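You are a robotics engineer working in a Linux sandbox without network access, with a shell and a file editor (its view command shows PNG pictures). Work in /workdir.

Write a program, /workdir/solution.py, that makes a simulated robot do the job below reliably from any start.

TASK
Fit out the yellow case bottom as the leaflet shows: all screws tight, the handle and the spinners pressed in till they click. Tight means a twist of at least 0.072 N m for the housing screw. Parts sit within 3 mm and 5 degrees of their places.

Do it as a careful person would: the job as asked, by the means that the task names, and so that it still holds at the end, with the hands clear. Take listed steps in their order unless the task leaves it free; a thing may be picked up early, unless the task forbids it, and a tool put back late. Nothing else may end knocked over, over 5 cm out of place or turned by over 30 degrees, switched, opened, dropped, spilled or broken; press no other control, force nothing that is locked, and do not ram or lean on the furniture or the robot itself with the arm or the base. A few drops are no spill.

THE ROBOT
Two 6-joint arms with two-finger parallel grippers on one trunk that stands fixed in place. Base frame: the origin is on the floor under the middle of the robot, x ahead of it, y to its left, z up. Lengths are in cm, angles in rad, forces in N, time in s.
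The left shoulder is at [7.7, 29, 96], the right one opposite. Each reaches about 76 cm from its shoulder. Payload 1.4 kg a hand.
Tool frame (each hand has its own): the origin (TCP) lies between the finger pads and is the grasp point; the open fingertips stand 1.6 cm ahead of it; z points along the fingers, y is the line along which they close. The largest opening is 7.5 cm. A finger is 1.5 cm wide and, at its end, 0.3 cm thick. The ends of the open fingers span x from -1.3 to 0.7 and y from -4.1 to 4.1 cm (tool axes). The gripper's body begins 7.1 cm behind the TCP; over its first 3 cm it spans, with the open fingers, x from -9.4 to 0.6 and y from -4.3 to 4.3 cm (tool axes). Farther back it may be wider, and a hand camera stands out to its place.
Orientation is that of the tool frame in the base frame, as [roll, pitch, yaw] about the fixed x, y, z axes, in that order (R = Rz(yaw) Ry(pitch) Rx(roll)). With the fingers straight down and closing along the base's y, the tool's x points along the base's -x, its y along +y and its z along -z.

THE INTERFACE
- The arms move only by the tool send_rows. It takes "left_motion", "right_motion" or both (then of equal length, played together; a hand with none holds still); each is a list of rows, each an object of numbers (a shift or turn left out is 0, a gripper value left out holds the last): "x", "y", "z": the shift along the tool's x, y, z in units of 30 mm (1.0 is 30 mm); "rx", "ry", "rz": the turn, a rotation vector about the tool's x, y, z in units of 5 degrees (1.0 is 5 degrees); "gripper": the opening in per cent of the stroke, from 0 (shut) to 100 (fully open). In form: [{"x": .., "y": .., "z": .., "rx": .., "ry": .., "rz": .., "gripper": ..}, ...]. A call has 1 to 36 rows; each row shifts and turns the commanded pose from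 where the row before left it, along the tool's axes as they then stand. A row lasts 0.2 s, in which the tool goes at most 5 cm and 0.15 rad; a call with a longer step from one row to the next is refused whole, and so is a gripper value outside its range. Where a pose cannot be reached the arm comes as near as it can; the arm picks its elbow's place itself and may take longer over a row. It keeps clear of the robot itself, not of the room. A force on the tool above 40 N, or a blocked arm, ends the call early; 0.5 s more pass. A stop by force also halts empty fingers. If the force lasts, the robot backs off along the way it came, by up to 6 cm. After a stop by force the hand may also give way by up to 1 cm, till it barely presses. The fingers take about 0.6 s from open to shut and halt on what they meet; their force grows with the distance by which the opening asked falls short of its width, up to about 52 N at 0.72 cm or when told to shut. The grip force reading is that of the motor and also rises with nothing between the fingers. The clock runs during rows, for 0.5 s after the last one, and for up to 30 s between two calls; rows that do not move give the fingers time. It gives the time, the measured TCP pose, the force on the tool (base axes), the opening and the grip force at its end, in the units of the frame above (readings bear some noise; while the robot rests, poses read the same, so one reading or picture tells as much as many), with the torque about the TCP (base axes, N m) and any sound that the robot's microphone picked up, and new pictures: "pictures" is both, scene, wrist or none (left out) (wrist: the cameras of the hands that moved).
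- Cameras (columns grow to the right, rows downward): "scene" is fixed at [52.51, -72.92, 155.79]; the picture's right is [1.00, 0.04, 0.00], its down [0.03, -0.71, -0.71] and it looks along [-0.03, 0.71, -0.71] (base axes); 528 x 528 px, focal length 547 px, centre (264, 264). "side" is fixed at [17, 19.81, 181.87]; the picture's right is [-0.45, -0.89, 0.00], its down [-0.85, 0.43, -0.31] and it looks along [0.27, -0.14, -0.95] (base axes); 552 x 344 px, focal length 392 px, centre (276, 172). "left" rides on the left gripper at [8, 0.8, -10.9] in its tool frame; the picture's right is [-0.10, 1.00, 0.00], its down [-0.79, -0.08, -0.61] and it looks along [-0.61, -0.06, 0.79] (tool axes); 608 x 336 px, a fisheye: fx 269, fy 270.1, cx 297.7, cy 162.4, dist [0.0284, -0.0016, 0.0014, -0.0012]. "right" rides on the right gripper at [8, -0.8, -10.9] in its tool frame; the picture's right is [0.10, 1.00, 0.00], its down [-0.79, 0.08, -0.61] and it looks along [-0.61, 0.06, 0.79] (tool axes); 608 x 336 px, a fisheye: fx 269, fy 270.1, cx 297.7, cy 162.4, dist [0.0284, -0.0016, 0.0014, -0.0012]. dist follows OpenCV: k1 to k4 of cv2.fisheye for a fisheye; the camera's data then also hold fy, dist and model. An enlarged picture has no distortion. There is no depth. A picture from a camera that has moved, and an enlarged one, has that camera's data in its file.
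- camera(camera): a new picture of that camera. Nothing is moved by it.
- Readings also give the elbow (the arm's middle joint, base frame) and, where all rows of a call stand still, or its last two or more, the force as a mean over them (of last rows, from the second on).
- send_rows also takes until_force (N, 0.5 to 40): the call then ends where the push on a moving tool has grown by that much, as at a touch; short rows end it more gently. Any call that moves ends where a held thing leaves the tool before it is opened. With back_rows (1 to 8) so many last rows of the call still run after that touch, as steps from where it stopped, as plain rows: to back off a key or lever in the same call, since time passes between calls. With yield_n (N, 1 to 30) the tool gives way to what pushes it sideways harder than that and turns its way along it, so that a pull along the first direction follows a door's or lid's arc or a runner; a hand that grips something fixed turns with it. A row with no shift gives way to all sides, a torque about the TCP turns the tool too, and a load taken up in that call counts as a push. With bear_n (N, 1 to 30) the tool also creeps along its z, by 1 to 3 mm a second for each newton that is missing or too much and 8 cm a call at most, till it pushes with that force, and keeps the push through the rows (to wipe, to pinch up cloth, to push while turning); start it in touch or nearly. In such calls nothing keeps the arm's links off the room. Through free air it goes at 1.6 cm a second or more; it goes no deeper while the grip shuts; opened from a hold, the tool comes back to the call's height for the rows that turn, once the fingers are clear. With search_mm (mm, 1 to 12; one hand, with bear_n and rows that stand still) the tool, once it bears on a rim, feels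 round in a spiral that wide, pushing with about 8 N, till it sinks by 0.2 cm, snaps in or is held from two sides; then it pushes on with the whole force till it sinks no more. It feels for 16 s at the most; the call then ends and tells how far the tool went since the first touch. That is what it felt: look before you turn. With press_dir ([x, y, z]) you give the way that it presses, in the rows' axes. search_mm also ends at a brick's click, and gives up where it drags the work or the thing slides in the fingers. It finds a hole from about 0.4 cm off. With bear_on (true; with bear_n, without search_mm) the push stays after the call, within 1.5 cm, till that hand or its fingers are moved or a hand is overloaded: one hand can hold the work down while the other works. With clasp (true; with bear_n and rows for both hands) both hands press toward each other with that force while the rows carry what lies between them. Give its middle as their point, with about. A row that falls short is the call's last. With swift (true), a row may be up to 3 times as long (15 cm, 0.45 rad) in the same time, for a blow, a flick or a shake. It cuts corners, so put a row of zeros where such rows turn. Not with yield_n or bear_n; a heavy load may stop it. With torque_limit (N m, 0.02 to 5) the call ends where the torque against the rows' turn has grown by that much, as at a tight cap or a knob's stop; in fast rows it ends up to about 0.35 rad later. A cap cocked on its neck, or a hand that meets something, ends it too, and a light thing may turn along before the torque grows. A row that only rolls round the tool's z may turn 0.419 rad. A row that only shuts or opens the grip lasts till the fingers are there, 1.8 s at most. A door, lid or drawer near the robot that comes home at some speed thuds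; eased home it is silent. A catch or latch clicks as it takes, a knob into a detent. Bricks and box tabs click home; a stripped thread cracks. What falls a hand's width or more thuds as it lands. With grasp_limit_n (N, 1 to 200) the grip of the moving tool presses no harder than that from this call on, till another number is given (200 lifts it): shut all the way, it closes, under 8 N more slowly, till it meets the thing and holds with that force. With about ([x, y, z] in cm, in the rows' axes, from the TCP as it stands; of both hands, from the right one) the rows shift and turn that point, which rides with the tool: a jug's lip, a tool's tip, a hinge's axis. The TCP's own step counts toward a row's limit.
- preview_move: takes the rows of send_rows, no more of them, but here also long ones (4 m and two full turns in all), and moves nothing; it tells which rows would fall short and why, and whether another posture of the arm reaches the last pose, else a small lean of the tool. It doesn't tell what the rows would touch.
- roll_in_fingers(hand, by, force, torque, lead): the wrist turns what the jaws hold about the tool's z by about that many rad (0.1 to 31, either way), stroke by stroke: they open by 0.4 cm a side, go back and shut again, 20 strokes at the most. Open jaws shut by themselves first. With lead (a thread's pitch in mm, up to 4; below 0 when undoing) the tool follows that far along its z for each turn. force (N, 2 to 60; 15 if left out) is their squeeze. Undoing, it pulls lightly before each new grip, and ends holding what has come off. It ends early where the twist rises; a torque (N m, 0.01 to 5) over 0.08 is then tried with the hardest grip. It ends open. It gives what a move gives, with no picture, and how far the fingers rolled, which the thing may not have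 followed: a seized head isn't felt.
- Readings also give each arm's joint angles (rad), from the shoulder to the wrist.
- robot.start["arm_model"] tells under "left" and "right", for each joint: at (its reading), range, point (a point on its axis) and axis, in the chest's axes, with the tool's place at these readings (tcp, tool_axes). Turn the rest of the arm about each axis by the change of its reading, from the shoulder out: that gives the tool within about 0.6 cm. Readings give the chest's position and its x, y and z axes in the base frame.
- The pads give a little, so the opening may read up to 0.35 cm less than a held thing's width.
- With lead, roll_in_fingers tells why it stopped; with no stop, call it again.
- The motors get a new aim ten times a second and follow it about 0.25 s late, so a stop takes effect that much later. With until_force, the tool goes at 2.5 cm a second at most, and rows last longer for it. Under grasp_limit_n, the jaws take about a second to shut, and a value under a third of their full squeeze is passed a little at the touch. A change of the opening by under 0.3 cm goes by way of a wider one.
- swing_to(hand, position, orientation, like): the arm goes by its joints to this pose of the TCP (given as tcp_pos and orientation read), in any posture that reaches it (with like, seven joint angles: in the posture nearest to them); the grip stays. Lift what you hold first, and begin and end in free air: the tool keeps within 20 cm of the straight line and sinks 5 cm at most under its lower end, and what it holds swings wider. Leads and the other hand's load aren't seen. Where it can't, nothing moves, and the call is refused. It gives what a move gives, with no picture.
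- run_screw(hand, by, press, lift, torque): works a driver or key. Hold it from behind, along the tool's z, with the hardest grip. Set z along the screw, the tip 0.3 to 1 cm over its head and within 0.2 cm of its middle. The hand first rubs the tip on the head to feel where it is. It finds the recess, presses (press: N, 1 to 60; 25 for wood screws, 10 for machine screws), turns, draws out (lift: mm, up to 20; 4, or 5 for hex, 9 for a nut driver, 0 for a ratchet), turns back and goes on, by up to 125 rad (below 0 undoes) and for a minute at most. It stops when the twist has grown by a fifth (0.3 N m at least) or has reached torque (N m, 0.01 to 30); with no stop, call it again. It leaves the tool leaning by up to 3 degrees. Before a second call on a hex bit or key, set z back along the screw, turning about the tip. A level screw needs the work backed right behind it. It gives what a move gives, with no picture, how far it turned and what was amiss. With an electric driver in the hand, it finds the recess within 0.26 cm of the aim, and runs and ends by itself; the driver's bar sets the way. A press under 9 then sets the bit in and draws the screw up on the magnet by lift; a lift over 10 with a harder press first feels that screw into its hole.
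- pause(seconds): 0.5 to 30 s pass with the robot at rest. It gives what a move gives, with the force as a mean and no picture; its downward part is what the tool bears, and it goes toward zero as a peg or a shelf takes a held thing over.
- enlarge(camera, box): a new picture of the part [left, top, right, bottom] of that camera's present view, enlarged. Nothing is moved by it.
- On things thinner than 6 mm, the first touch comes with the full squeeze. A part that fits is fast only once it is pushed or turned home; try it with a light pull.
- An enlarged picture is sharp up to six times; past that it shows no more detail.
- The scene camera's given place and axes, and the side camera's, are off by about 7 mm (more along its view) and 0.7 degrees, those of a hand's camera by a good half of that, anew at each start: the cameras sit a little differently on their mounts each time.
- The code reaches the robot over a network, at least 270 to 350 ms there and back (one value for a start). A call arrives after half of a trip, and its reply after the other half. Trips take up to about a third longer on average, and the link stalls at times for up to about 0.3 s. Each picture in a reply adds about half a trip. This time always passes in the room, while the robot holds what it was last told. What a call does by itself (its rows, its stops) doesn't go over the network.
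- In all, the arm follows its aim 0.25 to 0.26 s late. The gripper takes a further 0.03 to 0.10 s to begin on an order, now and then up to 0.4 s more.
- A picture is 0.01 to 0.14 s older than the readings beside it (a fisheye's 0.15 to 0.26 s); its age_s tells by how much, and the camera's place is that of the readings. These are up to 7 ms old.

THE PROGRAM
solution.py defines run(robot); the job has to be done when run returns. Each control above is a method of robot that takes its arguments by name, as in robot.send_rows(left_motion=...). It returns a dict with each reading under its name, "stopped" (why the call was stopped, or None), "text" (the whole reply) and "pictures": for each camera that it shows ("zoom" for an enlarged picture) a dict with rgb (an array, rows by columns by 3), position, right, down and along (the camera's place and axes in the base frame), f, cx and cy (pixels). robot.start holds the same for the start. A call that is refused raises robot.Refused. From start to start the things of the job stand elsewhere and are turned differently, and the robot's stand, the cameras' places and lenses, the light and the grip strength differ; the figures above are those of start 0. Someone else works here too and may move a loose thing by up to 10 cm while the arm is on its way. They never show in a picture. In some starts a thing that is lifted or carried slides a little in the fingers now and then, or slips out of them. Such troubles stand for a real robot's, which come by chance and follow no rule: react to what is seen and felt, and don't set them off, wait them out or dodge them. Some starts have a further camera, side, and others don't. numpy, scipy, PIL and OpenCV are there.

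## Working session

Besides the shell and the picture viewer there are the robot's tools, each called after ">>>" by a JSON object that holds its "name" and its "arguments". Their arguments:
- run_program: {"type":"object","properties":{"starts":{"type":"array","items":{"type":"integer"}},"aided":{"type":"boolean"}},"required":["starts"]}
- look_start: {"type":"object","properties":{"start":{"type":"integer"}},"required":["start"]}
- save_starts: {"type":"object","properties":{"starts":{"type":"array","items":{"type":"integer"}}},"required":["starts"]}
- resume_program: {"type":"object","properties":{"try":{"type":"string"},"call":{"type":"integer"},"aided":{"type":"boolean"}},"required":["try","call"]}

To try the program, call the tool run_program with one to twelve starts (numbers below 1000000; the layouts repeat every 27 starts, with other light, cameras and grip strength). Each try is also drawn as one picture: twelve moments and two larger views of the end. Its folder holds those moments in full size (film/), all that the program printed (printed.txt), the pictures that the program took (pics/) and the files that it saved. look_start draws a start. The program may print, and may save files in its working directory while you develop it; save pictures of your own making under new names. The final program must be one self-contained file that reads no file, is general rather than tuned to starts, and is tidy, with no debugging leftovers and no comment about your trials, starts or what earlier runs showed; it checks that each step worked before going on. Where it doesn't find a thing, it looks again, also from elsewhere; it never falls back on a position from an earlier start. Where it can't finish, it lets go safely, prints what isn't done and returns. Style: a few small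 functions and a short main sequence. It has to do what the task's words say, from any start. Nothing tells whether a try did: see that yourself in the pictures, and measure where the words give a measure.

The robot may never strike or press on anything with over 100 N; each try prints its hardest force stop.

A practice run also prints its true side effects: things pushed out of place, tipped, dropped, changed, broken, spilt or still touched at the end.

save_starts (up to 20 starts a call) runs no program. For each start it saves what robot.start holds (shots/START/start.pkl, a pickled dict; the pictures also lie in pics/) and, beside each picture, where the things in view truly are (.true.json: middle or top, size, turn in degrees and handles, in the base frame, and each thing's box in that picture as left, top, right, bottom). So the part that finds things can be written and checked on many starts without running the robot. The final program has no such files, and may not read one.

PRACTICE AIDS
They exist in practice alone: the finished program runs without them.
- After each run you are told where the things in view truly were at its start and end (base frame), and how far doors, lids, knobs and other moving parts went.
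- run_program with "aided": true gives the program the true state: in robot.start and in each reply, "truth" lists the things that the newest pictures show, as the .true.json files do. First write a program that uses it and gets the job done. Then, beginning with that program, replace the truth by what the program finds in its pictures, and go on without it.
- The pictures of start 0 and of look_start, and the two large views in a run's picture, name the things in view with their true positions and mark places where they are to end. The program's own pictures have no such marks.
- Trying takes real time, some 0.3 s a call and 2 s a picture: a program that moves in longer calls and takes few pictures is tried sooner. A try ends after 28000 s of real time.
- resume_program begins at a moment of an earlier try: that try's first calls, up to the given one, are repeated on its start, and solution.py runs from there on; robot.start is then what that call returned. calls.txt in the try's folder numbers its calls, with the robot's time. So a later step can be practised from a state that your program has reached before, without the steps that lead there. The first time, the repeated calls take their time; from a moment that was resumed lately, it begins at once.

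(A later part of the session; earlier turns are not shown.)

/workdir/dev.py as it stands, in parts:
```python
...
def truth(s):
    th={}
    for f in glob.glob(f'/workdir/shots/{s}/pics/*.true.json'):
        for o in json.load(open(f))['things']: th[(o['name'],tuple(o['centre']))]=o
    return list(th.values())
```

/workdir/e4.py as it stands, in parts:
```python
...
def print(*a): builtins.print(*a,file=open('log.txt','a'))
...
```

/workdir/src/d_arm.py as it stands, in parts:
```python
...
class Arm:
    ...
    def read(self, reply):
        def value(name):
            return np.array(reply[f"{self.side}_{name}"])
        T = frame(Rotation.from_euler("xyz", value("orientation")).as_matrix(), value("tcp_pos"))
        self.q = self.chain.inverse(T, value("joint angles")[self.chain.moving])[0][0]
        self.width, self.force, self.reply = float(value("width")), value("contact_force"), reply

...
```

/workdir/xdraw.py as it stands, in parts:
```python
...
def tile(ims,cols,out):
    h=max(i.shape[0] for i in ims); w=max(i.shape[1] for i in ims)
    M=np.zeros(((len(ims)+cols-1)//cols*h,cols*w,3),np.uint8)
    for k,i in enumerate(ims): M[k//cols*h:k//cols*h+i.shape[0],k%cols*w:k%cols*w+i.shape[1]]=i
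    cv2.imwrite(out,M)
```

```bash
cd /workdir && cat src/c_vision.py
```

```text
# ---------------------------------------------------------------- seeing

class View:
    """A picture with the pose of its camera, and the other things that may hide what is looked for."""

    def __init__(self, picture, camera, others=()):
        self.camera, self.eye, self.others = camera, camera[:3, 3], list(others)
        self.focal = np.array([picture["f"], picture.get("fy", picture["f"])])
        self.dist = picture.get("dist")
        self.centre = np.array([picture["cx"], picture["cy"]]) - 0.5
        self.rgb = cv2.GaussianBlur(picture["rgb"].astype(np.float32), (0, 0), 0.7)
        self.size = np.array(self.rgb.shape[1::-1])
        self.tones = tone_maps(self.rgb)

    def project(self, points):
        v = (points - self.eye) @ self.camera[:3, :3]
        if self.dist is None:
            return self.centre + self.focal * v[..., :2] / np.maximum(v[..., 2:], 1e-3)
        side = np.linalg.norm(v[..., :2], axis=-1, keepdims=True) + 1e-9
        angle = np.arctan2(side, v[..., 2:])
        bend = np.polyval([*self.dist[::-1], 1], np.minimum(angle, 1.3) ** 2)
        return self.centre + self.focal * v[..., :2] / side * angle * bend

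    def rays(self, pixels):
        v = (pixels - self.centre) / self.focal
        if self.dist is None:
            return unit(np.c_[v, np.ones(len(v))]) @ self.camera[:3, :3].T
        angle = radius = np.linalg.norm(v, axis=1) + 1e-9
        for _ in range(4):
            angle = radius / np.polyval([*self.dist[::-1], 1], angle ** 2)
        return np.c_[v * (np.sin(angle) / radius)[:, None], np.cos(angle)] @ self.camera[:3, :3].T

    def inside(self, pixels):
        ok = np.all((pixels > 3) & (pixels < self.size - 4), axis=-1)
        return ok if self.dist is None else ok & (np.linalg.norm(pixels - self.centre, axis=-1) < 0.47 * self.size[0])

    def cast(self, things, pixels):
        """Distance, tone, face normal and number of the thing that each pixel should show."""
        rays, count = self.rays(pixels), len(pixels)
        depth, tones, faces, which = np.full(count, np.inf), np.full(count, BLUE), np.zeros((count, 3)), np.full(count, -1)
        for i, (shape, T) in enumerate(things):
            d, tone, face = shape.cast(apply(inv(T), self.eye), rays @ T[:3, :3])
            hit = d < depth
            depth[hit], tones[hit], faces[hit], which[hit] = d[hit], tone[hit], face[hit] @ T[:3, :3].T, i
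        return depth, tones, faces, which


def camera_pose(picture):
    return frame(np.transpose([picture["right"], picture["down"], picture["along"]]), picture["position"])


def sample(image, pixels):
    rows = np.asarray(pixels, np.float32).reshape(-1, pixels.shape[-2], 2)
    values = cv2.remap(image, rows, None, cv2.INTER_LINEAR, borderMode=cv2.BORDER_REPLICATE)
    return values.reshape(pixels.shape[:-1] + image.shape[2:])


LOOKS = np.array([(1, 0, 0, 0), (0, 1, 0, 0), (0, 0, 1, 0), (0, 0, 0, 1), (0.2, 0.2, 0, 0.6), (0.3, 0, 0.1, 0.6),
                  (0.5, 0, 0, 0.5), (1, 0, 0, 0)])
LEVELS = np.array([1, 3, 3, 4, 3, 3, np.nan, 0])


def tone_maps(rgb):
    """How well each pixel agrees, from 0 to 1, with DARK, YELLOW, BLUE and LIGHT."""
    def ramp(value, low, high):
        return np.clip((value - low) / (high - low), 0, 1)
    value = rgb.max(axis=2)
    bright = value / max(np.percentile(value[::4, ::4], 85), 90)
    warm = (rgb[..., 0] - rgb[..., 2]) / (rgb.sum(axis=2) + 40)
    dark = ramp(bright + 0.8 * np.maximum(warm, -0.5 * warm), 0.6, 0.42)
    yellow, blue = ramp(warm, 0.08, 0.2) * (1 - dark), ramp(-warm, 0.12, 0.22) * (1 - dark)
    return np.dstack([dark, yellow, blue, 1 - dark - yellow - blue]).astype(np.float32)


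class Outline:
    """The edge points of a shape that a view should show, and the tones on their two sides."""

    def __init__(self, view, shape, T, limit=900):
        points = apply(T, shape.points)
        toward = view.eye - points
        face1, face2 = (np.sum(n @ T[:3, :3].T * toward, axis=1) > 0 for n in (shape.normals1, shape.normals2))
        sharp = np.sum(shape.normals1 * shape.normals2, axis=1) < 0.75
        pixels = view.project(points)
        keep = np.flatnonzero(((face1 != face2) | (face1 & sharp)) & view.inside(pixels))
        points, pixels, distance = points[keep], pixels[keep], np.linalg.norm(toward[keep], axis=1)
        across = unit(view.project(points + 0.01 * shape.tangents[keep] @ T[:3, :3].T) - pixels)[:, ::-1] * (1, -1)
        things = [(shape, T)] + view.others
        found = view.cast(things, np.concatenate([pixels - across, pixels + across]))
        depth, tones, faces, which = (np.array(np.split(a, 2)) for a in found)
        slack = 0.05 + 5 * distance / view.focal[0]
        seen = (depth.max(axis=0) > distance - slack) & (depth.min(axis=0) > distance - 0.4 - 2 * slack)
        seen &= np.any((which == 0) & (depth < distance + slack), axis=0)
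        seen &= (tones[0] != tones[1]) | (np.sum(faces[0] * faces[1], axis=1) < 0.8) | (np.ptp(np.minimum(depth, 999), axis=0) > 3 * slack)
        index = np.flatnonzero(seen)
        index = index[np.linspace(0, len(index) - 1, min(limit, len(index))).astype(int)]
        self.view, self.points, self.across, self.tones = view, shape.points[keep][index], across[index], tones[:, index]

    def motion(self, T):
        """Pixels of the points at pose T, and their rates of change with the six parts of a nudge."""
        pixels = self.view.project(apply(T, self.points))
        moved = [self.view.project(apply(nudged(T, 1e-4 * step), self.points)) for step in np.eye(6)]
        return pixels, (np.array(moved) - pixels) * 1e4

    def agreement(self, pixels, width):
        """How well the tones on both sides of the points agree with the picture, for many sets of pixels."""
        marked = np.flatnonzero(self.tones[0] != self.tones[1])
        pixels, across = pixels[..., marked, :], self.across[marked]
        signs = (LOOKS[self.tones[1, marked]] - LOOKS[self.tones[0, marked]]) / 2
        maps = cv2.GaussianBlur(self.view.tones, (0, 0), width / 2)
        step = sample(maps, pixels + width * across) - sample(maps, pixels - width * across)
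        return np.sum(step * signs, axis=(-1, -2)) / max(len(marked), 1)

    def offsets(self, pixels, reach):
        """For each point, how far off the best edge of the picture lies and how clear that edge is."""
        steps = np.arange(-reach - 1.5, reach + 1.6, 0.5)
        along = self.across[:, None, ::-1] * (1, -1)
        line = pixels[:, None] + steps[:, None] * self.across[:, None]
        profile = sum(sample(self.view.rgb, line + k * along) for k in (-1, 0, 1)) / 3
        slope = profile[:, 4:] - profile[:, :-4]
        size = np.linalg.norm(slope, axis=2)
        lighter = np.nan_to_num(LEVELS[self.tones[1]] - LEVELS[self.tones[0]]) * (self.tones.min(axis=0) != BLUE)
        warmer = (1.0 * (self.tones[1] == YELLOW) - (self.tones[0] == YELLOW))
        wrong = np.where((warmer != 0)[:, None], warmer[:, None] * (slope[..., 0] - slope[..., 2]), lighter[:, None] * slope.sum(axis=2)) < 0
        contrast = size / (np.linalg.norm(profile[:, 2:-2], axis=2) + 30)
        typical = np.where(self.tones[0] != self.tones[1], 0.35, 0.08)[:, None]
        peak = (size[:, 1:-1] >= size[:, :-2]) & (size[:, 1:-1] > size[:, 2:]) & ~wrong[:, 1:-1]
        clear = peak * (contrast ** 2 / (contrast ** 2 + typical ** 2))[:, 1:-1]
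        best = np.argmax(clear * np.exp(-0.7 * (steps[3:-3] / reach) ** 2), axis=1)
        rows = np.arange(len(best))
        before, at, after = (size[rows, best + k] for k in range(3))
        shift = np.clip(0.25 * (after - before) / np.maximum(2 * at - before - after, 1e-6), -0.25, 0.25)
        return steps[3:-3][best] + shift, clear[rows, best]


def rough_fit(outline, T, spread):
    """Search the poses within the given spread of T for the one whose tones agree best with the picture."""
    pixels, rates = outline.motion(T)
    draws = np.random.default_rng(0).standard_normal((600, 6))
    best, root = np.zeros(6), np.eye(6)
    rates = (spread.T @ rates.reshape(6, -1))
    for _ in range(7):
        trials = best + draws @ root.T
        moves = (trials @ rates).reshape(len(trials), -1, 2)
        width = np.clip(0.35 * np.median(moves.std(axis=0)), 1.5, 10)
        score = outline.agreement(pixels + moves, width) - 0.003 * np.sum(trials ** 2, axis=1)
        elite = trials[np.argsort(-score)[:25]]
        best, root = elite.mean(axis=0), np.linalg.cholesky(1.3 * np.cov(elite.T) + 0.1 * root @ root.T)
    return nudged(T, spread @ best)


def fine_fit(outlines, T, prior, spread, reaches):
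    """Pull the outlines onto the pictures' edges. Gives the pose, the share of points that match, and the covariance."""
    stiff = np.linalg.inv(spread @ spread.T)
    for reach in reaches:
        rows, offsets, clears = [], [], []
        for outline in outlines:
            pixels, rates = outline.motion(T)
            offset, clear = outline.offsets(pixels, reach)
            rows.append(np.sum(rates * outline.across, axis=2).T)
            offsets.append(offset)
            clears.append(clear)
        A, b, clear, step = np.concatenate(rows), np.concatenate(offsets), np.concatenate(clears), np.zeros(6)
        for scale in (1.0, 0.6, 0.4, 0.3):
            weight = 0.5 * clear / (1 + ((b - A @ step) / (scale * reach)) ** 2) ** 2
            H = stiff + A.T @ (weight[:, None] * A)
            step = np.linalg.solve(H, stiff @ gap(T, prior) + A.T @ (weight * b))
        T = nudged(T, step)
    return T, np.mean((clear > 0.3) & (np.abs(b - A @ step) < 1.2)), np.linalg.inv(H)


def fit(views, shape, prior, spread, start=None, rough=True):
    """Pose of a shape near the prior pose; spread maps six unit deviations to a nudge."""
    T = prior if start is None else start
    for stage in ("rough", (5, 4, 3), (2.5, 2, 2, 2))[not rough:]:
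        outlines = [o for o in (Outline(v, shape, T, 300 if stage == "rough" else 900) for v in views) if len(o.points) > 12]
        if not outlines:
            return prior, 0.0, spread @ spread.T
        if stage == "rough":
            T = rough_fit(outlines[0], T, spread)
        else:
            T, match, covariance = fine_fit(outlines, T, prior, spread, stage)
    return T, match, covariance




def best_fit(views, shape, prior, spread, enough=0.7, tries=5):
    """Like fit, but from further first guesses for as long as the outline matches poorly."""
    best, draws = fit(views, shape, prior, spread), np.random.default_rng(1)
    for k in range(tries):
        if best[1] < enough:
            start = prior if k == 0 else nudged(best[0] if k % 2 else prior, spread @ draws.standard_normal(6) * 0.6)
            best = max(best, fit(views, shape, prior, spread, start, rough=k > 0), key=lambda found: found[1])
    return best


def loose(shift, turn, rise=None, lean=None):
    """Spread of a pose: level shift, turn about the vertical, and, if they differ, height and lean."""
    rise, lean = shift if rise is None else rise, turn if lean is None else lean
    return np.diag([shift, shift, rise, lean * DEG, lean * DEG, turn * DEG])


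def seen_from(eye, T, shift, turn):
    """Spread of a pose that comes from the camera itself being off."""
    spread = loose(shift, turn)
    spread[:3, 3:] = turn * DEG * np.cross(np.eye(3), T[:3, 3] - eye).T
    return spread


def scan(view, shape, rest, middle, radius, count):
    """Likely poses of a shape that lies like the pose rest, but anywhere round middle and at any heading."""
    corners = apply(rest, box(*zip(shape.low, shape.high)))
    low, high = corners.min(axis=0), corners.max(axis=0)
    margin = 0.5 + 0.06 * (high - low).max()
    grid = box(*[np.linspace(low[k] - margin, high[k] + margin, 13) for k in (0, 1)], (high[2] + 1,))
    eye = rest[:3, 3] + 1000 * UP
    depth, tones, _ = shape.cast(apply(inv(rest), eye), unit(grid - eye) @ rest[:3, :3])
    on = np.isfinite(depth)
    points = np.c_[grid[:, :2], np.where(on, eye[2] - depth, low[2])] - rest[:3, 3]
    weights = np.where(on[:, None], LOOKS[tones] / on.sum(), (1 - LOOKS[tones[on]].mean(axis=0)) / (~on).sum())
    step = margin / 1.5
    spots = box(*[np.arange(c - radius, c + radius, step) for c in middle[:2]], (rest[2, 3],))
    pixels = view.project(spots + (high[2] - rest[2, 3]) / 2 * UP)
    keep = view.inside(pixels) & (sample(view.tones, pixels[None])[0, :, BLUE] < 0.6) & (view.cast(view.others, pixels)[3] < 0)
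    spots, yaws, maps = spots[keep], np.arange(0, 360, 12) * DEG, cv2.GaussianBlur(view.tones, (0, 0), 1.5)
    if not len(spots):
        return []
    scores = np.array([np.sum(sample(maps, view.project(spots[:, None] + apply(flat(yaw=yaw), points))) * weights, axis=(1, 2))
                       for yaw in yaws])
    found = []
    while len(found) < count and scores.max() > 1.2:
        k, i = np.unravel_index(scores.argmax(), scores.shape)
        found.append(nudged(rest, np.r_[spots[i] - rest[:3, 3], yaws[k] * UP]))
        scores[np.ix_(np.abs(wrap(yaws - yaws[k])) < 0.7, np.linalg.norm(spots - spots[i], axis=1) < 3 * margin)] = 0
    return found
```

```bash
cd /workdir && cat src/d_arm.py src/e_bench.py
```

```text
# ---------------------------------------------------------------- the arms

EASY_POSTURE = np.array([0.0, 0.7, 1.2, 0.7, 1.57, 0.0])
STIFFNESS = np.array([8000, 8000, 8000, 1000, 1000, 1000])  # N cm per rad
FRICTION = np.array([0.006, 0.018, -0.018, 0.01, 0.01, 0.01])  # rad by which a joint trails its aim
PLAY = np.array([0.12, 0.04, 0.04, 0.04, 0.12, 0.12]) * DEG  # slack that the readings don't show
WIDE = 7.5


class Chain:
    """The joints of one arm, from the robot's own model of it."""

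    def __init__(self, start, side):
        model = start["arm_model"][side]
        chest = frame(np.transpose(start["chest axes"]), start["chest position"])
        self.moving = np.flatnonzero(np.ptp(model["range"], axis=1) > 0)
        self.rest, self.limits = np.array(model["at"])[self.moving], np.array(model["range"])[self.moving].T
        self.axes = unit(np.array(model["axis"])[self.moving] @ chest[:3, :3].T)
        self.points = apply(chest, model["point"])[self.moving]
        self.tool = chest @ frame(np.transpose(model["tool_axes"]), model["tcp"])

    def forward(self, q):
        """Tool poses, Jacobians and joint places for rows of joint angles."""
        T, axes, points = np.tile(np.eye(4), (len(q), 1, 1)), [], []
        for axis, point, angle in zip(self.axes, self.points, (q - self.rest).T):
            axes.append(T[:, :3, :3] @ axis)
            points.append(T[:, :3, :3] @ point + T[:, :3, 3])
            T[:, :3, :3] = T[:, :3, :3] @ Rotation.from_rotvec(np.outer(angle, axis)).as_matrix()
            T[:, :3, 3] = points[-1] - T[:, :3, :3] @ point
        T, axes, points = T @ self.tool, np.stack(axes, axis=1), np.stack(points, axis=1)
        return T, np.concatenate([np.cross(axes, T[:, None, :3, 3] - points), axes], axis=2).transpose(0, 2, 1), points

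    def pose(self, q):
        return self.forward(q[None])[0][0]

    def jacobian(self, q):
        return self.forward(q[None])[1][0]

    def inverse(self, targets, seed=None):
        """Joint angles for many tool poses, and how far each falls short (cm)."""
        targets = np.reshape(targets, (-1, 4, 4))
        q = np.tile(EASY_POSTURE if seed is None else seed, (len(targets), 1))
        weight = np.array([1, 1, 1, 20, 20, 20])
        for _ in range(40):
            T, J, _ = self.forward(q)
            turn = Rotation.from_matrix(targets[:, :3, :3] @ T[:, :3, :3].transpose(0, 2, 1)).as_rotvec()
            miss, J = np.c_[targets[:, :3, 3] - T[:, :3, 3], turn] * weight, J * weight[:, None]
            if np.abs(miss).max() < 1e-4:
                break
            step = np.linalg.solve(J.transpose(0, 2, 1) @ J + 0.3 * np.eye(6), J.transpose(0, 2, 1) @ miss[..., None])[..., 0]
            q = np.clip(q + step / np.maximum(np.abs(step).max(axis=1, keepdims=True) / 0.4, 1), *self.limits)
        return q, np.linalg.norm(miss, axis=1)


def shaken(aims, levels):
    """Aims with a to-and-fro of every joint added, which frees the joints from their friction."""
    return aims + np.outer(levels * (-1.0) ** np.arange(len(levels)), FRICTION)


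class Arm:
    """An arm with its gripper and camera. Poses are true ones: those read, corrected by the measured offsets."""

    def __init__(self, robot, side):
        self.robot, self.side, self.chain = robot, side, Chain(robot.start, side)
        self.offsets, self.sag, self.mount = np.zeros(6), np.zeros(6), np.eye(4)
        self.held, self.grip, self.parked = None, np.eye(4), False
        self.read(robot.start)
        self.aim = self.q
        self.lens = inv(self.pose) @ camera_pose(robot.start["pictures"][side])
        self.fisheye = View(robot.start["pictures"][side], np.eye(4))

    def read(self, reply):
        def value(name):
            return np.array(reply[f"{self.side}_{name}"])
        T = frame(Rotation.from_euler("xyz", value("orientation")).as_matrix(), value("tcp_pos"))
        self.q = self.chain.inverse(T, value("joint angles")[self.chain.moving])[0][0]
        self.width, self.force, self.reply = float(value("width")), value("contact_force"), reply

    @property
    def pose(self):
        return self.chain.pose(self.q + self.offsets)

    def aims(self, poses, forces=(0, 0, 0), at=None):
        """Aims for the joints that bring the tool to the poses, there to push with the forces at a point."""
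        q = self.chain.inverse(poses, self.q)[0]
        T, J, _ = self.chain.forward(q)
        forces = np.atleast_2d(forces) + np.zeros((len(q), 3))
        torques = np.cross(0 * T[:, :3, 3] if at is None else at - T[:, :3, 3], forces)
        return q - self.offsets + self.sag + (np.c_[forces, torques][:, None] @ J)[:, 0] / STIFFNESS

    def swing(self, T):
        q = self.chain.inverse(T)[0][0] - self.offsets
        goal, like = self.chain.pose(q), np.zeros(7)
        like[self.chain.moving] = q
        angles = Rotation.from_matrix(goal[:3, :3]).as_euler("xyz")
        self.read(self.robot.swing_to(hand=self.side, position=goal[:3, 3].tolist(), orientation=angles.tolist(), like=like.tolist()))
        self.aim = q
        self.play([q] * 3)

    def play(self, aims, opening=None, pace=1.0, **options):
        """Send the joints through the aims, one row each, or more where a step is too long for the pace."""
        path = [self.aim]
        for aim in aims:
            move = self.chain.jacobian((path[-1] + aim) / 2) @ (aim - path[-1])
            size = max(np.linalg.norm(move[:3]) / 4, np.linalg.norm(move[3:]) / 0.13, np.abs(aim - path[-1]).max() / 0.2)
            path += list(np.linspace(path[-1], aim, int(size / pace) + 2)[1:])
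        poses, rows = self.chain.forward(np.array(path))[0], []
        for step in inv(poses[:-1]) @ poses[1:]:
            values = np.r_[step[:3, 3] / 3, Rotation.from_matrix(step[:3, :3]).as_rotvec() / (5 * DEG)]
            rows.append(dict(zip(("x", "y", "z", "rx", "ry", "rz"), values.tolist())))
            if opening is not None:
                rows[-1]["gripper"] = float(np.clip(opening / WIDE, 0, 1) * 100)
        for first in range(0, len(rows), 36):
            self.read(self.robot.send_rows(**{f"{self.side}_motion": rows[first:first + 36]}, **options))
        self.aim, self.parked = path[-1], False

    def settle(self, T, within=0.07, tries=4):
        """Come to rest at T in free air, as exactly as the readings tell."""
        for _ in range(tries):
            aim = self.aims(T)
            self.play(shaken(aim, np.linspace(1.7, 0, 9)))
            self.sag += 0.5 * np.clip(aim[0] - self.sag - self.q, -0.012, 0.012)
            if np.linalg.norm(gap(self.pose, T)[:3] * (1, 1, 0.6)) < within:
                return

    def set_fingers(self, opening, force=200):
        self.play([self.aim] * 2, opening, grasp_limit_n=force)

    def picture(self, point=None, radius=None):
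        """The hand camera's whole picture, or one enlarged round a point, and the camera's true pose."""
        if point is None:
            picture = self.robot.camera(camera=self.side)["pictures"][self.side]
        else:
            local = apply(inv(self.pose @ self.mount @ self.lens), point)
            size = self.fisheye.size
            half = np.clip(self.fisheye.focal[0] * np.arctan(radius / np.linalg.norm(local)), 45, size[1] / 2 - 1)
            centre = np.clip(self.fisheye.project(local), half, size - half - 1)
            corners = np.r_[centre - half, centre + half].astype(int).tolist()
            picture = self.robot.enlarge(camera=self.side, box=corners)["pictures"]["zoom"]
        return picture, self.pose @ self.mount @ inv(self.chain.pose(self.q)) @ camera_pose(picture)


# ---------------------------------------------------------------- the bench and what is on it

class Trouble(Exception):
    """A step didn't work out."""


class Thing:
    """A thing with its pose T, and the thing that it sits on or in (None: the table or a hand)."""

    def __init__(self, name, shape, T, base=None):
        self.name, self.shape, self.T, self.base = name, shape, T, base


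def hand_points(width):
    """Points on the skin of a gripper, in its tool frame; the fingers' ends come first."""
    ends = [(x, k * (width / 2 + y), z) for k in (-1, 1) for z, thick in ((1.6, 0.25), (0.7, 0.4), (-0.2, 0.55), (-1, 0.7))
            for x in np.linspace(0.6, -0.6 - 0.85 * (1.6 - z), 3) for y in (0, thick)]
    blades = [(x, k * (width / 2 + y), z) for k in (-1, 1) for z, thick in ((-2.5, 1.3), (-4, 1.9), (-5.3, 2.4))
              for x in np.linspace(0.6, -0.6 - 0.85 * (1.6 - z), 3) for y in (0, thick)]
    body = box((0.6, -4.4, -9.4), (-4.5, -1.5, 1.5, 4.5), (-5.5, -10, -16))
    camera = np.array([8, 0, -10.9]) + box((-1.4, 1.4), (-2.1, 0, 2.1), (-2.6, 0.2)) @ pose(turn=(0, -0.66, 0))[:3, :3].T
    return np.array(ends), np.vstack([blades, body, camera])


class Bench:
    """Both arms and all that is known of the things on the table."""

    def __init__(self, robot):
        self.robot, self.things, self.table = robot, [], 74.0
        self.arms = self.left, self.right = Arm(robot, "left"), Arm(robot, "right")

    def add(self, name, shape, T, base=None):
        self.things.append(Thing(name, shape, T, base))
        return self.things[-1]

    def riders(self, thing):
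        direct = [other for other in self.things if other.base is thing]
        return direct + [rider for other in direct for rider in self.riders(other)]

    def put(self, thing, T):
        """Note a new pose of a thing; what sits on it goes along."""
        change = T @ inv(thing.T)
        for other in [thing] + self.riders(thing):
            other.T = change @ other.T

    def upright(self, thing):
        return flat(*thing.T[:2, 3], self.table, yaw_of(thing.T))

    def clearance(self, points, without=()):
        """Least distance of each set of points from the table and the things."""
        least = points[..., 2] - self.table
        for thing in self.things:
            if thing not in without:
                local, shape = apply(inv(thing.T), points), thing.shape
                near = np.all((local > shape.low - 4) & (local < shape.high + 4), axis=-1)
                beyond = np.maximum(shape.boxes[:, 0] - local[near, None], local[near, None] - shape.boxes[:, 1])
                distance = np.linalg.norm(np.maximum(beyond, 0), axis=2) + np.minimum(beyond.max(axis=2), 0)
                least[near] = np.minimum(least[near], distance.min(axis=1))
        return least.min(axis=-1)

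    # ---- moving about

    def room(self, arm, poses):
        """Clearance of the hand and what it holds at each of the poses."""
        points = np.vstack(hand_points(arm.width))
        if arm.held:
            points = np.vstack([points, apply(arm.grip, arm.held.shape.points[::7])])
        return self.clearance(placed(poses, points), [arm.held])

    def park(self, arm):
        if not arm.parked:
            side = 1 if arm is self.left else -1
            self.travel(arm, raised(arm.pose, 4), make_way=False)
            self.travel(arm, hand((26, side * 42, 101), side * 0.5, 0), make_way=False)
            arm.swing(hand((26, side * 42, 101), side * 0.5, 0))
            arm.parked = True

    def travel(self, arm, T, opening=None, make_way=True):
        """Go to T, up and over whatever is in the way, with the other arm stood aside."""
        if make_way:
            self.park(self.right if arm is self.left else self.left)
        here, aim = arm.pose, arm.aims(T)[0]
        needed = min(2.0, *(self.room(arm, np.array([here, T])) - 0.1))
        for top in min(here[2, 3], T[2, 3]) + np.arange(0, 30, 1.5):
            ends = [raised(end, max(0, top - end[2, 3])) for end in (here, T)]
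            up, down = arm.aims(between(here, ends[0], 2)), arm.aims(between(T, ends[1], 2))[::-1]
            room = self.room(arm, arm.chain.forward(np.linspace(up[-1], down[0], 30) + arm.offsets)[0])
            if room.min() > needed and (room[3:-3].min() > 2.0 or np.linalg.norm(gap(here, T)[:2]) < 3):
                break
        aims = [*up] * int(ends[0][2, 3] > here[2, 3]) + [*down] * int(ends[1][2, 3] > T[2, 3]) + [aim] * 3
        arm.play(aims, opening, pace=0.6 if arm.held else 0.9)

    def viewpoint(self, arm, point, distance, turn=0.0, least_tilt=0):
        """The steepest pose in reach from which the hand camera sees a point just clear of the fingers."""
        outward = point - arm.chain.points[0]
        heading, sight = np.arctan2(outward[1], outward[0]) + turn, arm.lens[:3, 3] + distance * unit(np.array([-0.45, 0, 1]))
        poses = np.array([hand(point, heading, tilt * DEG) @ pose(-sight) for tilt in range(least_tilt, 65, 5)])
        q, short = arm.chain.inverse(poses)
        return poses[np.argmin(short + (q[:, 2] < 0.45) + (self.room(arm, poses) < 3) * 5 + 0.01 * np.arange(len(poses)))]

    # ---- looking

    def look(self, arm, point=None, radius=None):
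        picture, camera = arm.picture(point, radius)
        if arm.held:
            arm.held.T = arm.pose @ arm.grip
        view = View(picture, camera)
        view.gripper = gripper(arm.pose, arm.width)
        return view

    def measure(self, view, thing, prior, spread, enough=0.7, shape=None):
        """Fit a thing in a view, where the gripper and the other things may hide parts of it."""
        change, riders = prior @ inv(thing.T), self.riders(thing)
        view.others = view.gripper + [(other.shape, change @ other.T if other in riders else other.T) for other in self.things
                                      if other is not thing and not (shape and other in riders)]
        return best_fit([view], shape or thing.shape, prior, spread, enough)


def placed(poses, points):
    return points @ poses[:, :3, :3].transpose(0, 2, 1) + poses[:, None, :3, 3]


def find_case(bench):
    """Roughly place the case from the room's cameras, with the arms out of the way if need be."""
    pictures = [bench.robot.start["pictures"]["scene"]]
    for _ in range(3):
        for picture in pictures:
            view = View(picture, camera_pose(picture))
            for guess in scan(view, CASE, flat(z=bench.table), (55, 0), 35, 2):
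                T, match, _ = fit([view], CASE, guess, loose(2, 6, 1.5, 1))
                if match > 0.5:
                    return bench.add("case", CASE, flat(*T[:2, 3], bench.table, yaw_of(T) % np.pi - np.pi))
        for arm in bench.arms:
            bench.park(arm)
        pictures = [bench.robot.camera(camera=name)["pictures"][name] for name in ("scene", "left", "right")]
    raise Trouble("the case is not to be seen")


def measure_mount(arm, views):
    """Where the camera really sits on the hand, from the fingers in its pictures."""
    shapes = gripper(np.eye(4), arm.width)
    fingers = Shape([solid for shape, T in shapes[:2] for solid in moved(shape.solids, T)], 0.15)
    for view in views:
        view.others = shapes[2:]
    arm.mount = inv(best_fit(views, fingers, np.eye(4), seen_from(arm.lens[:3, 3], np.eye(4), 0.4, 0.4), 0.6)[0])


def solve_offsets(bench, case, sightings):
    """Joint offsets of both arms and the pose of the case that agree best with all sightings of it."""
    start = np.r_[case.T[:3, 3], yaw_of(case.T)]

    def misses(x):
        out = [x[:12] / (1.5 * DEG), (x[12:] - start) / (2, 2, 1, 2 * DEG)]
        for arm, q, seen, whiten in sightings:
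            offsets = x[:6] if arm is bench.left else x[6:12]
            out.append(whiten @ gap(arm.chain.pose(q + offsets) @ seen, flat(*x[12:])))
        return np.concatenate(out)
    x = least_squares(misses, np.r_[bench.left.offsets, bench.right.offsets, start], loss="soft_l1", f_scale=2, x_scale="jac").x
    bench.left.offsets, bench.right.offsets, bench.table, case.T = x[:6], x[6:12], x[14], flat(*x[12:])


def calibrate(bench, case):
    """Each hand camera looks at the case from several sides, to learn how far the readings are off."""
    sightings = []
    for arm, end in ((bench.left, -1), (bench.right, 1)):
        tour = [((end * 4, 0), 34, 0, 0), ((end * 9, -4), 24, 0.5, 0), ((end * 9, 3), 24, -0.5, 10),
                ((0, 0), 24, 0, 35), ((end * 6, -3), 22, end * 0.9, 20), ((-end * 4, -2), 24, -end * 0.3, 20)]
        for stop, (spot, distance, turn, tilt) in enumerate(tour):
            goal, first = bench.viewpoint(arm, apply(case.T, (*spot, DECK)), distance, turn, tilt), stop == 0
            if first:
                bench.park(bench.right if arm is bench.left else bench.left)
                arm.swing(goal)
            else:
                bench.travel(arm, goal)
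            picture, camera = arm.picture()
            if first:
                measure_mount(arm, [View(picture, inv(arm.pose @ arm.mount) @ camera)])
                camera = arm.pose @ arm.mount @ inv(arm.chain.pose(arm.q)) @ camera_pose(picture)
            view = View(picture, camera, gripper(arm.pose, arm.width))
            T, match, covariance = best_fit([view], CASE, case.T, seen_from(view.eye, case.T, *((1.5, 3) if first else (0.6, 1))), 0.75, 10)
            if match > 0.6:
                slack = arm.chain.jacobian(arm.q) * PLAY
                slack[:3] += np.cross(slack[3:].T, T[:3, 3] - arm.pose[:3, 3]).T
                noise = 4 * covariance + slack @ slack.T + loose(0.03, 0.05) ** 2
                sightings.append((arm, arm.q, inv(arm.pose) @ T, inv(np.linalg.cholesky(noise))))
                solve_offsets(bench, case, sightings)
        if sum(sighting[0] is arm for sighting in sightings) < 3:
            raise Trouble(f"the {arm.side} hand's camera doesn't make out the case")
```

```bash
cd /workdir && cat dev.py xdraw.py xh.py e7.py fake.py mk.sh mont.py; ls runs runs/012_start7 start0/pics
```

```text
import pickle,json,glob,sys,time
exec(''.join(open(f).read() for f in sorted(glob.glob('/workdir/src/*.py'))))
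np.set_printoptions(precision=3,suppress=True,linewidth=200)
def loadpic(path):
    p=json.load(open(path[:-4]+'.json')); p['rgb']=cv2.imread(path)[...,::-1].copy(); return p
def campose(p):
    T=np.eye(4); T[:3,:3]=Rotation.from_matrix(np.array([p['right'],p['down'],p['along']]).T).as_matrix(); T[:3,3]=p['position']; return T
exec(open('/workdir/xdraw.py').read())
def truth(s):
    th={}
    for f in glob.glob(f'/workdir/shots/{s}/pics/*.true.json'):
        for o in json.load(open(f))['things']: th[(o['name'],tuple(o['centre']))]=o
    return list(th.values())


def draw(view,items,scale=2,flip=False,crop=None):
    im=cv2.resize(np.clip(view.rgb*1.3,0,255).astype(np.uint8)[...,::-1],None,fx=scale,fy=scale,interpolation=cv2.INTER_CUBIC).copy()
    for (shape,T),col in zip(items,[(0,0,255),(0,255,0),(255,0,255),(255,255,0)]*15):
        try: o=Outline(view,shape,T,5000)
        except Exception: continue
        for u in view.project(apply(T,o.points)):
            c=np.round((u+0.5)*scale-0.5).astype(int); im[c[1]:c[1]+2,c[0]:c[0]+2]=col
    if crop: im=im[int(crop[1]*scale):int(crop[3]*scale),int(crop[0]*scale):int(crop[2]*scale)]
    return im[::-1,::-1].copy() if flip else im
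def tile(ims,cols,out):
    h=max(i.shape[0] for i in ims); w=max(i.shape[1] for i in ims)
    M=np.zeros(((len(ims)+cols-1)//cols*h,cols*w,3),np.uint8)
    for k,i in enumerate(ims): M[k//cols*h:k//cols*h+i.shape[0],k%cols*w:k%cols*w+i.shape[1]]=i
    cv2.imwrite(out,M)


import pickle, time, os
np.set_printoptions(precision=2, suppress=True, linewidth=220)
def log(*a):
    with open('log.txt','a') as f: print(*a,file=f)
NFIT=[0]; CLOCK=[0]
_best_fit=best_fit
def best_fit(views,shape,prior,spread,enough=0.7,tries=5):
    t=time.time(); r=_best_fit(views,shape,prior,spread,enough,tries); NFIT[0]+=1
    name=[k for k,v in globals().items() if v is shape]; d=gap(prior,r[0]); d[3:]/=DEG
    log('   fit%03d'%NFIT[0],name[0] if name else 'x','t=%.0f m=%.2f'%(CLOCK[0],r[1]),'d',d,'sd',np.sqrt(np.diag(r[2]))[:3],'%.1fs'%(time.time()-t))
    cv2.imwrite('fit%03d.jpg'%NFIT[0],draw(views[0],[(shape,r[0])],1 if views[0].dist is None else 1.5,True))
    return r
_read=Arm.read
def read(self,reply):
    _read(self,reply); CLOCK[0]=reply.get('t',0)
    if reply.get('stopped'): log('   STOPPED',reply['t'],reply['stopped'])
    extra=[l for l in reply['text'].split('\n') if not l.startswith(('left','right','chest','t:'))] if reply.get('t',0)>0 else []
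    if any(extra): log('   TEXT',reply['t'],extra)
Arm.read=read
_picture=Arm.picture
def picture(self,*a):
    p,c=_picture(self,*a); d=np.linalg.norm(np.array(p['position'])-(self.chain.pose(self.q)@self.lens)[:3,3])
    if d>0.06: log('   MOVED since reading %.2f'%d,p.get('age_s'))
    return p,c
Arm.picture=picture
_solve=solve_offsets
def solve_offsets(bench,case,sightings):
    _solve(bench,case,sightings); log('off',bench.left.offsets/DEG,bench.right.offsets/DEG,case.T[:3,3],yaw_of(case.T)/DEG)
    pickle.dump([(a.side,a.mount,q,s,w) for a,q,s,w in sightings],open('cal.pkl','wb')); SS[:]=sightings
SS=[]
def run(robot):
    bench=Bench(robot); case=find_case(bench); calibrate(bench,case)
    for arm,q,seen,w in SS:
        P=arm.chain.pose(q+arm.offsets); d=gap(P,case.T@inv(seen)); d[3:]/=DEG; log('res',arm.side,d)
    for arm in bench.arms: log('mount',gap(np.eye(4),arm.mount)*[1,1,1,57,57,57])
    for arm,s in((bench.right,-1),(bench.left,1)):
        for k,pt in enumerate([(45,s*30,74),(62,s*32,74)]):
            bench.travel(arm,bench.viewpoint(arm,np.array(pt,float),34)); pic,cam=arm.picture()
            pickle.dump((pic,cam,arm.pose,arm.width,case.T),open(f'survey_{arm.side}{k}.pkl','wb'))
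    bench.park(bench.left)
# kinematic stand-in for the robot, to catch slips in the code before a run
import pickle,sys
exec(open('/workdir/solution.py').read())
class Fake:
    class Refused(Exception): pass
    def __init__(s,n):
        s.start=pickle.load(open(f'/workdir/shots/{n}/start.pkl','rb')); s.r=dict(s.start); s.ch={h:Chain(s.start,h) for h in('left','right')}
        s.T={h:frame(Rotation.from_euler('xyz',s.r[h+'_orientation']).as_matrix(),s.r[h+'_tcp_pos']) for h in s.ch}
    def out(s,h):
        q,e=s.ch[h].inverse(s.T[h]); j=np.zeros(7); j[s.ch[h].moving]=q[0]
        if e[0]>0.1: print('short',e)
        s.r.update({h+'_tcp_pos':s.T[h][:3,3].tolist(),h+'_orientation':Rotation.from_matrix(s.T[h][:3,:3]).as_euler('xyz').tolist(),h+'_joint angles':j.tolist(),'text':''}); return dict(s.r)
    def swing_to(s,hand,position,orientation,like): s.T[hand]=frame(Rotation.from_euler('xyz',orientation).as_matrix(),position); print('swing',hand,np.array(position)); return s.out(hand)
    def send_rows(s,**k):
        h='left' if 'left_motion' in k else 'right'; zs=[]
        for r in k[h+'_motion']:
            assert np.linalg.norm([r['x'],r['y'],r['z']])*3<5 and np.linalg.norm([r['rx'],r['ry'],r['rz']])*5*DEG<.15
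            s.T[h]=s.T[h]@pose(3*np.array([r['x'],r['y'],r['z']]),5*DEG*np.array([r['rx'],r['ry'],r['rz']])); zs.append(s.T[h][2,3])
        print('rows',h,len(zs),s.T[h][:3,3],'z %.1f..%.1f'%(min(zs),max(zs)),'tilt %.0f'%(np.arccos(-s.T[h][2,2])/DEG)); return s.out(h)
    def camera(s,camera):
        p=dict(s.start['pictures'][camera]); T0=frame(Rotation.from_euler('xyz',s.start[camera+'_orientation']).as_matrix(),s.start[camera+'_tcp_pos']); C=s.T[camera]@inv(T0)@camera_pose(p)
        p.update(position=C[:3,3],right=C[:3,0],down=C[:3,1],along=C[:3,2]); return {'pictures':{camera:p}}
    def enlarge(s,camera,box): return {'pictures':{'zoom':s.camera(camera)['pictures'][camera]}}
_bf=best_fit
def best_fit(views,shape,prior,spread,enough=0.7,tries=5):
    _best_fit(views,shape,prior,spread,0,0); return prior,0.9,loose(.02,.05)**2
os.chdir('/tmp'); run(Fake(int(sys.argv[1])))
#!/bin/bash
cd /workdir; cat src/*.py xdraw.py xh.py "$@" > solution.py; python3 -m py_compile solution.py
import cv2, numpy as np, sys
# usage: mont.py out cols scale files...
out=sys.argv[1]; cols=int(sys.argv[2]); sc=float(sys.argv[3]); fs=sys.argv[4:]
ims=[cv2.imread(f) for f in fs]
ims=[cv2.resize(i,None,fx=sc,fy=sc,interpolation=cv2.INTER_CUBIC if sc>1 else cv2.INTER_AREA) for i in ims]
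h=max(i.shape[0] for i in ims); w=max(i.shape[1] for i in ims)
rows=(len(ims)+cols-1)//cols
M=np.zeros((rows*h,cols*w,3),np.uint8)
for k,i in enumerate(ims):
    cv2.putText(i,'/'.join(fs[k].split('/')[-3:])[-40:],(3,12),cv2.FONT_HERSHEY_SIMPLEX,0.4,(0,255,255),1)
    M[k//cols*h:k//cols*h+i.shape[0],k%cols*w:k%cols*w+i.shape[1]]=i
cv2.imwrite(out,M)
runs:
001_start0
004_start0
005_start0
006_start14
006_start16
006_start2
006_start4
007_start0
008_start0
008_start3
009_start0
009_start3
010_start0
011_start0
011_start12
011_start7
011_start9
012_start12
012_start2
012_start7

runs/012_start7:
cal.pkl
calls.txt
film
film.png
fit001.jpg
fit002.jpg
fit003.jpg
fit004.jpg
fit005.jpg
fit006.jpg
fit007.jpg
fit008.jpg
fit009.jpg
fit010.jpg
fit011.jpg
fit012.jpg
fit013.jpg
fit014.jpg
log.txt
pics
printed.txt
solution.py
survey_left0.pkl
survey_left1.pkl
survey_right0.pkl
survey_right1.pkl

start0/pics:
000_left.json
000_left.png
000_right.json
000_right.png
000_scene.json
000_scene.png
000_side.json
000_side.png
```

View /workdir/start0/pics/000_scene.png

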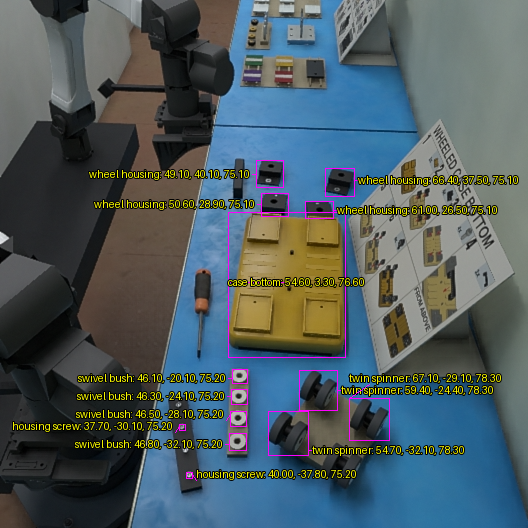

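```bash
cd /workdir && cat > t16.py <<'EOF'
exec(open('dev.py').read())
ims=[]
for run in ('012_start7','012_start12','012_start2'):
    for n in ('left0','left1','right0','right1'):
        pic,cam,P,w,cT=pickle.load(open(f'runs/{run}/survey_{n}.pkl','rb'))
        ims.append(pic['rgb'][::-1,::-1,::-1].copy())
tile(ims,4,'pics/sv.png')
EOF
python3 t16.py; python3 -c "
exec(open('dev.py').read())
for s in (7,12,2):
    print(s)
    for o in truth(s): print('  ',o['name'],o['centre'],o.get('turn'),[k for k in o if k not in('name','centre','size','box')] if s==7 else '')
" | head -90
```

```text
7
   case bottom [56.7, 4.1, 76.6] None ['yaw', 'tilt', 'foot_top_z']
   swivel bush [47.0, -21.3, 75.2] None ['yaw', 'tilt', 'foot_top_z']
   swivel bush [47.3, -25.3, 75.2] None ['yaw', 'tilt', 'foot_top_z']
   wheel housing [53.6, 28.4, 75.1] None ['yaw', 'tilt', 'foot_top_z']
   wheel housing [51.9, 39.5, 75.1] None ['yaw', 'tilt', 'foot_top_z']
   swivel bush [47.6, -29.3, 75.2] None ['yaw', 'tilt', 'foot_top_z']
   wheel housing [63.9, 30.8, 75.1] None ['yaw', 'tilt', 'foot_top_z']
   swivel bush [47.9, -33.3, 75.2] None ['yaw', 'tilt', 'foot_top_z']
   wheel housing [76.6, 33.6, 75.1] None ['yaw', 'tilt', 'foot_top_z']
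   twin spinner [57.0, -28.3, 78.3] None ['yaw', 'tilt', 'foot_top_z']
   twin spinner [54.7, -37.0, 78.3] None ['yaw', 'tilt', 'foot_top_z']
   twin spinner [65.7, -30.6, 78.3] None ['yaw', 'tilt', 'foot_top_z']
   twin spinner [63.4, -39.3, 78.3] None ['yaw', 'tilt', 'foot_top_z']
   grab handle [44.0, 29.8, 75.6] None ['yaw', 'tilt', 'foot_top_z']
   cross screwdriver [41.5, 2.5, 75.5] None ['yaw', 'tilt', 'foot_top_z', 'handles']
   screw rack [40.1, -29.2, 74.6] None ['yaw', 'tilt', 'foot_top_z']
12
   case bottom [55.2, 2.3, 76.6] None 
   swivel bush [45.9, -20.6, 75.2] None 
   swivel bush [45.9, -24.6, 75.2] None 
   wheel housing [50.5, 29.6, 75.1] None 
   wheel housing [53.7, 42.0, 75.1] None 
   swivel bush [46.0, -28.6, 75.2] None 
   wheel housing [71.5, 28.7, 75.1] None 
   swivel bush [46.0, -32.6, 75.2] None 
   wheel housing [70.9, 39.1, 75.1] None 
   twin spinner [56.4, -27.5, 78.3] None 
   twin spinner [53.2, -36.0, 78.3] None 
   twin spinner [64.8, -30.6, 78.3] None 
   housing screw [39.9, -32.7, 75.2] None 
   twin spinner [61.7, -39.1, 78.3] None 
   grab handle [38.0, 30.4, 75.6] None 
   cross screwdriver [38.2, 4.6, 75.5] None 
2
   case bottom [56.5, 3.6, 76.6] None 
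   swivel bush [46.0, -17.5, 75.2] None 
   swivel bush [45.8, -21.5, 75.2] None 
   wheel housing [50.7, 28.7, 75.1] None 
   wheel housing [51.7, 39.4, 75.1] None 
   swivel bush [45.7, -25.5, 75.2] None 
   wheel housing [64.1, 30.8, 75.1] None 
   swivel bush [45.5, -29.5, 75.2] None 
   wheel housing [75.4, 35.3, 75.1] None 
   twin spinner [55.9, -29.4, 78.3] None 
   twin spinner [54.8, -38.3, 78.3] None 
   housing screw [37.2, -23.1, 75.2] None 
   twin spinner [64.9, -30.6, 78.3] None 
   housing screw [36.6, -27.1, 75.2] None 
   twin spinner [63.7, -39.5, 78.3] None 
   grab handle [39.9, 27.6, 75.6] None 
```

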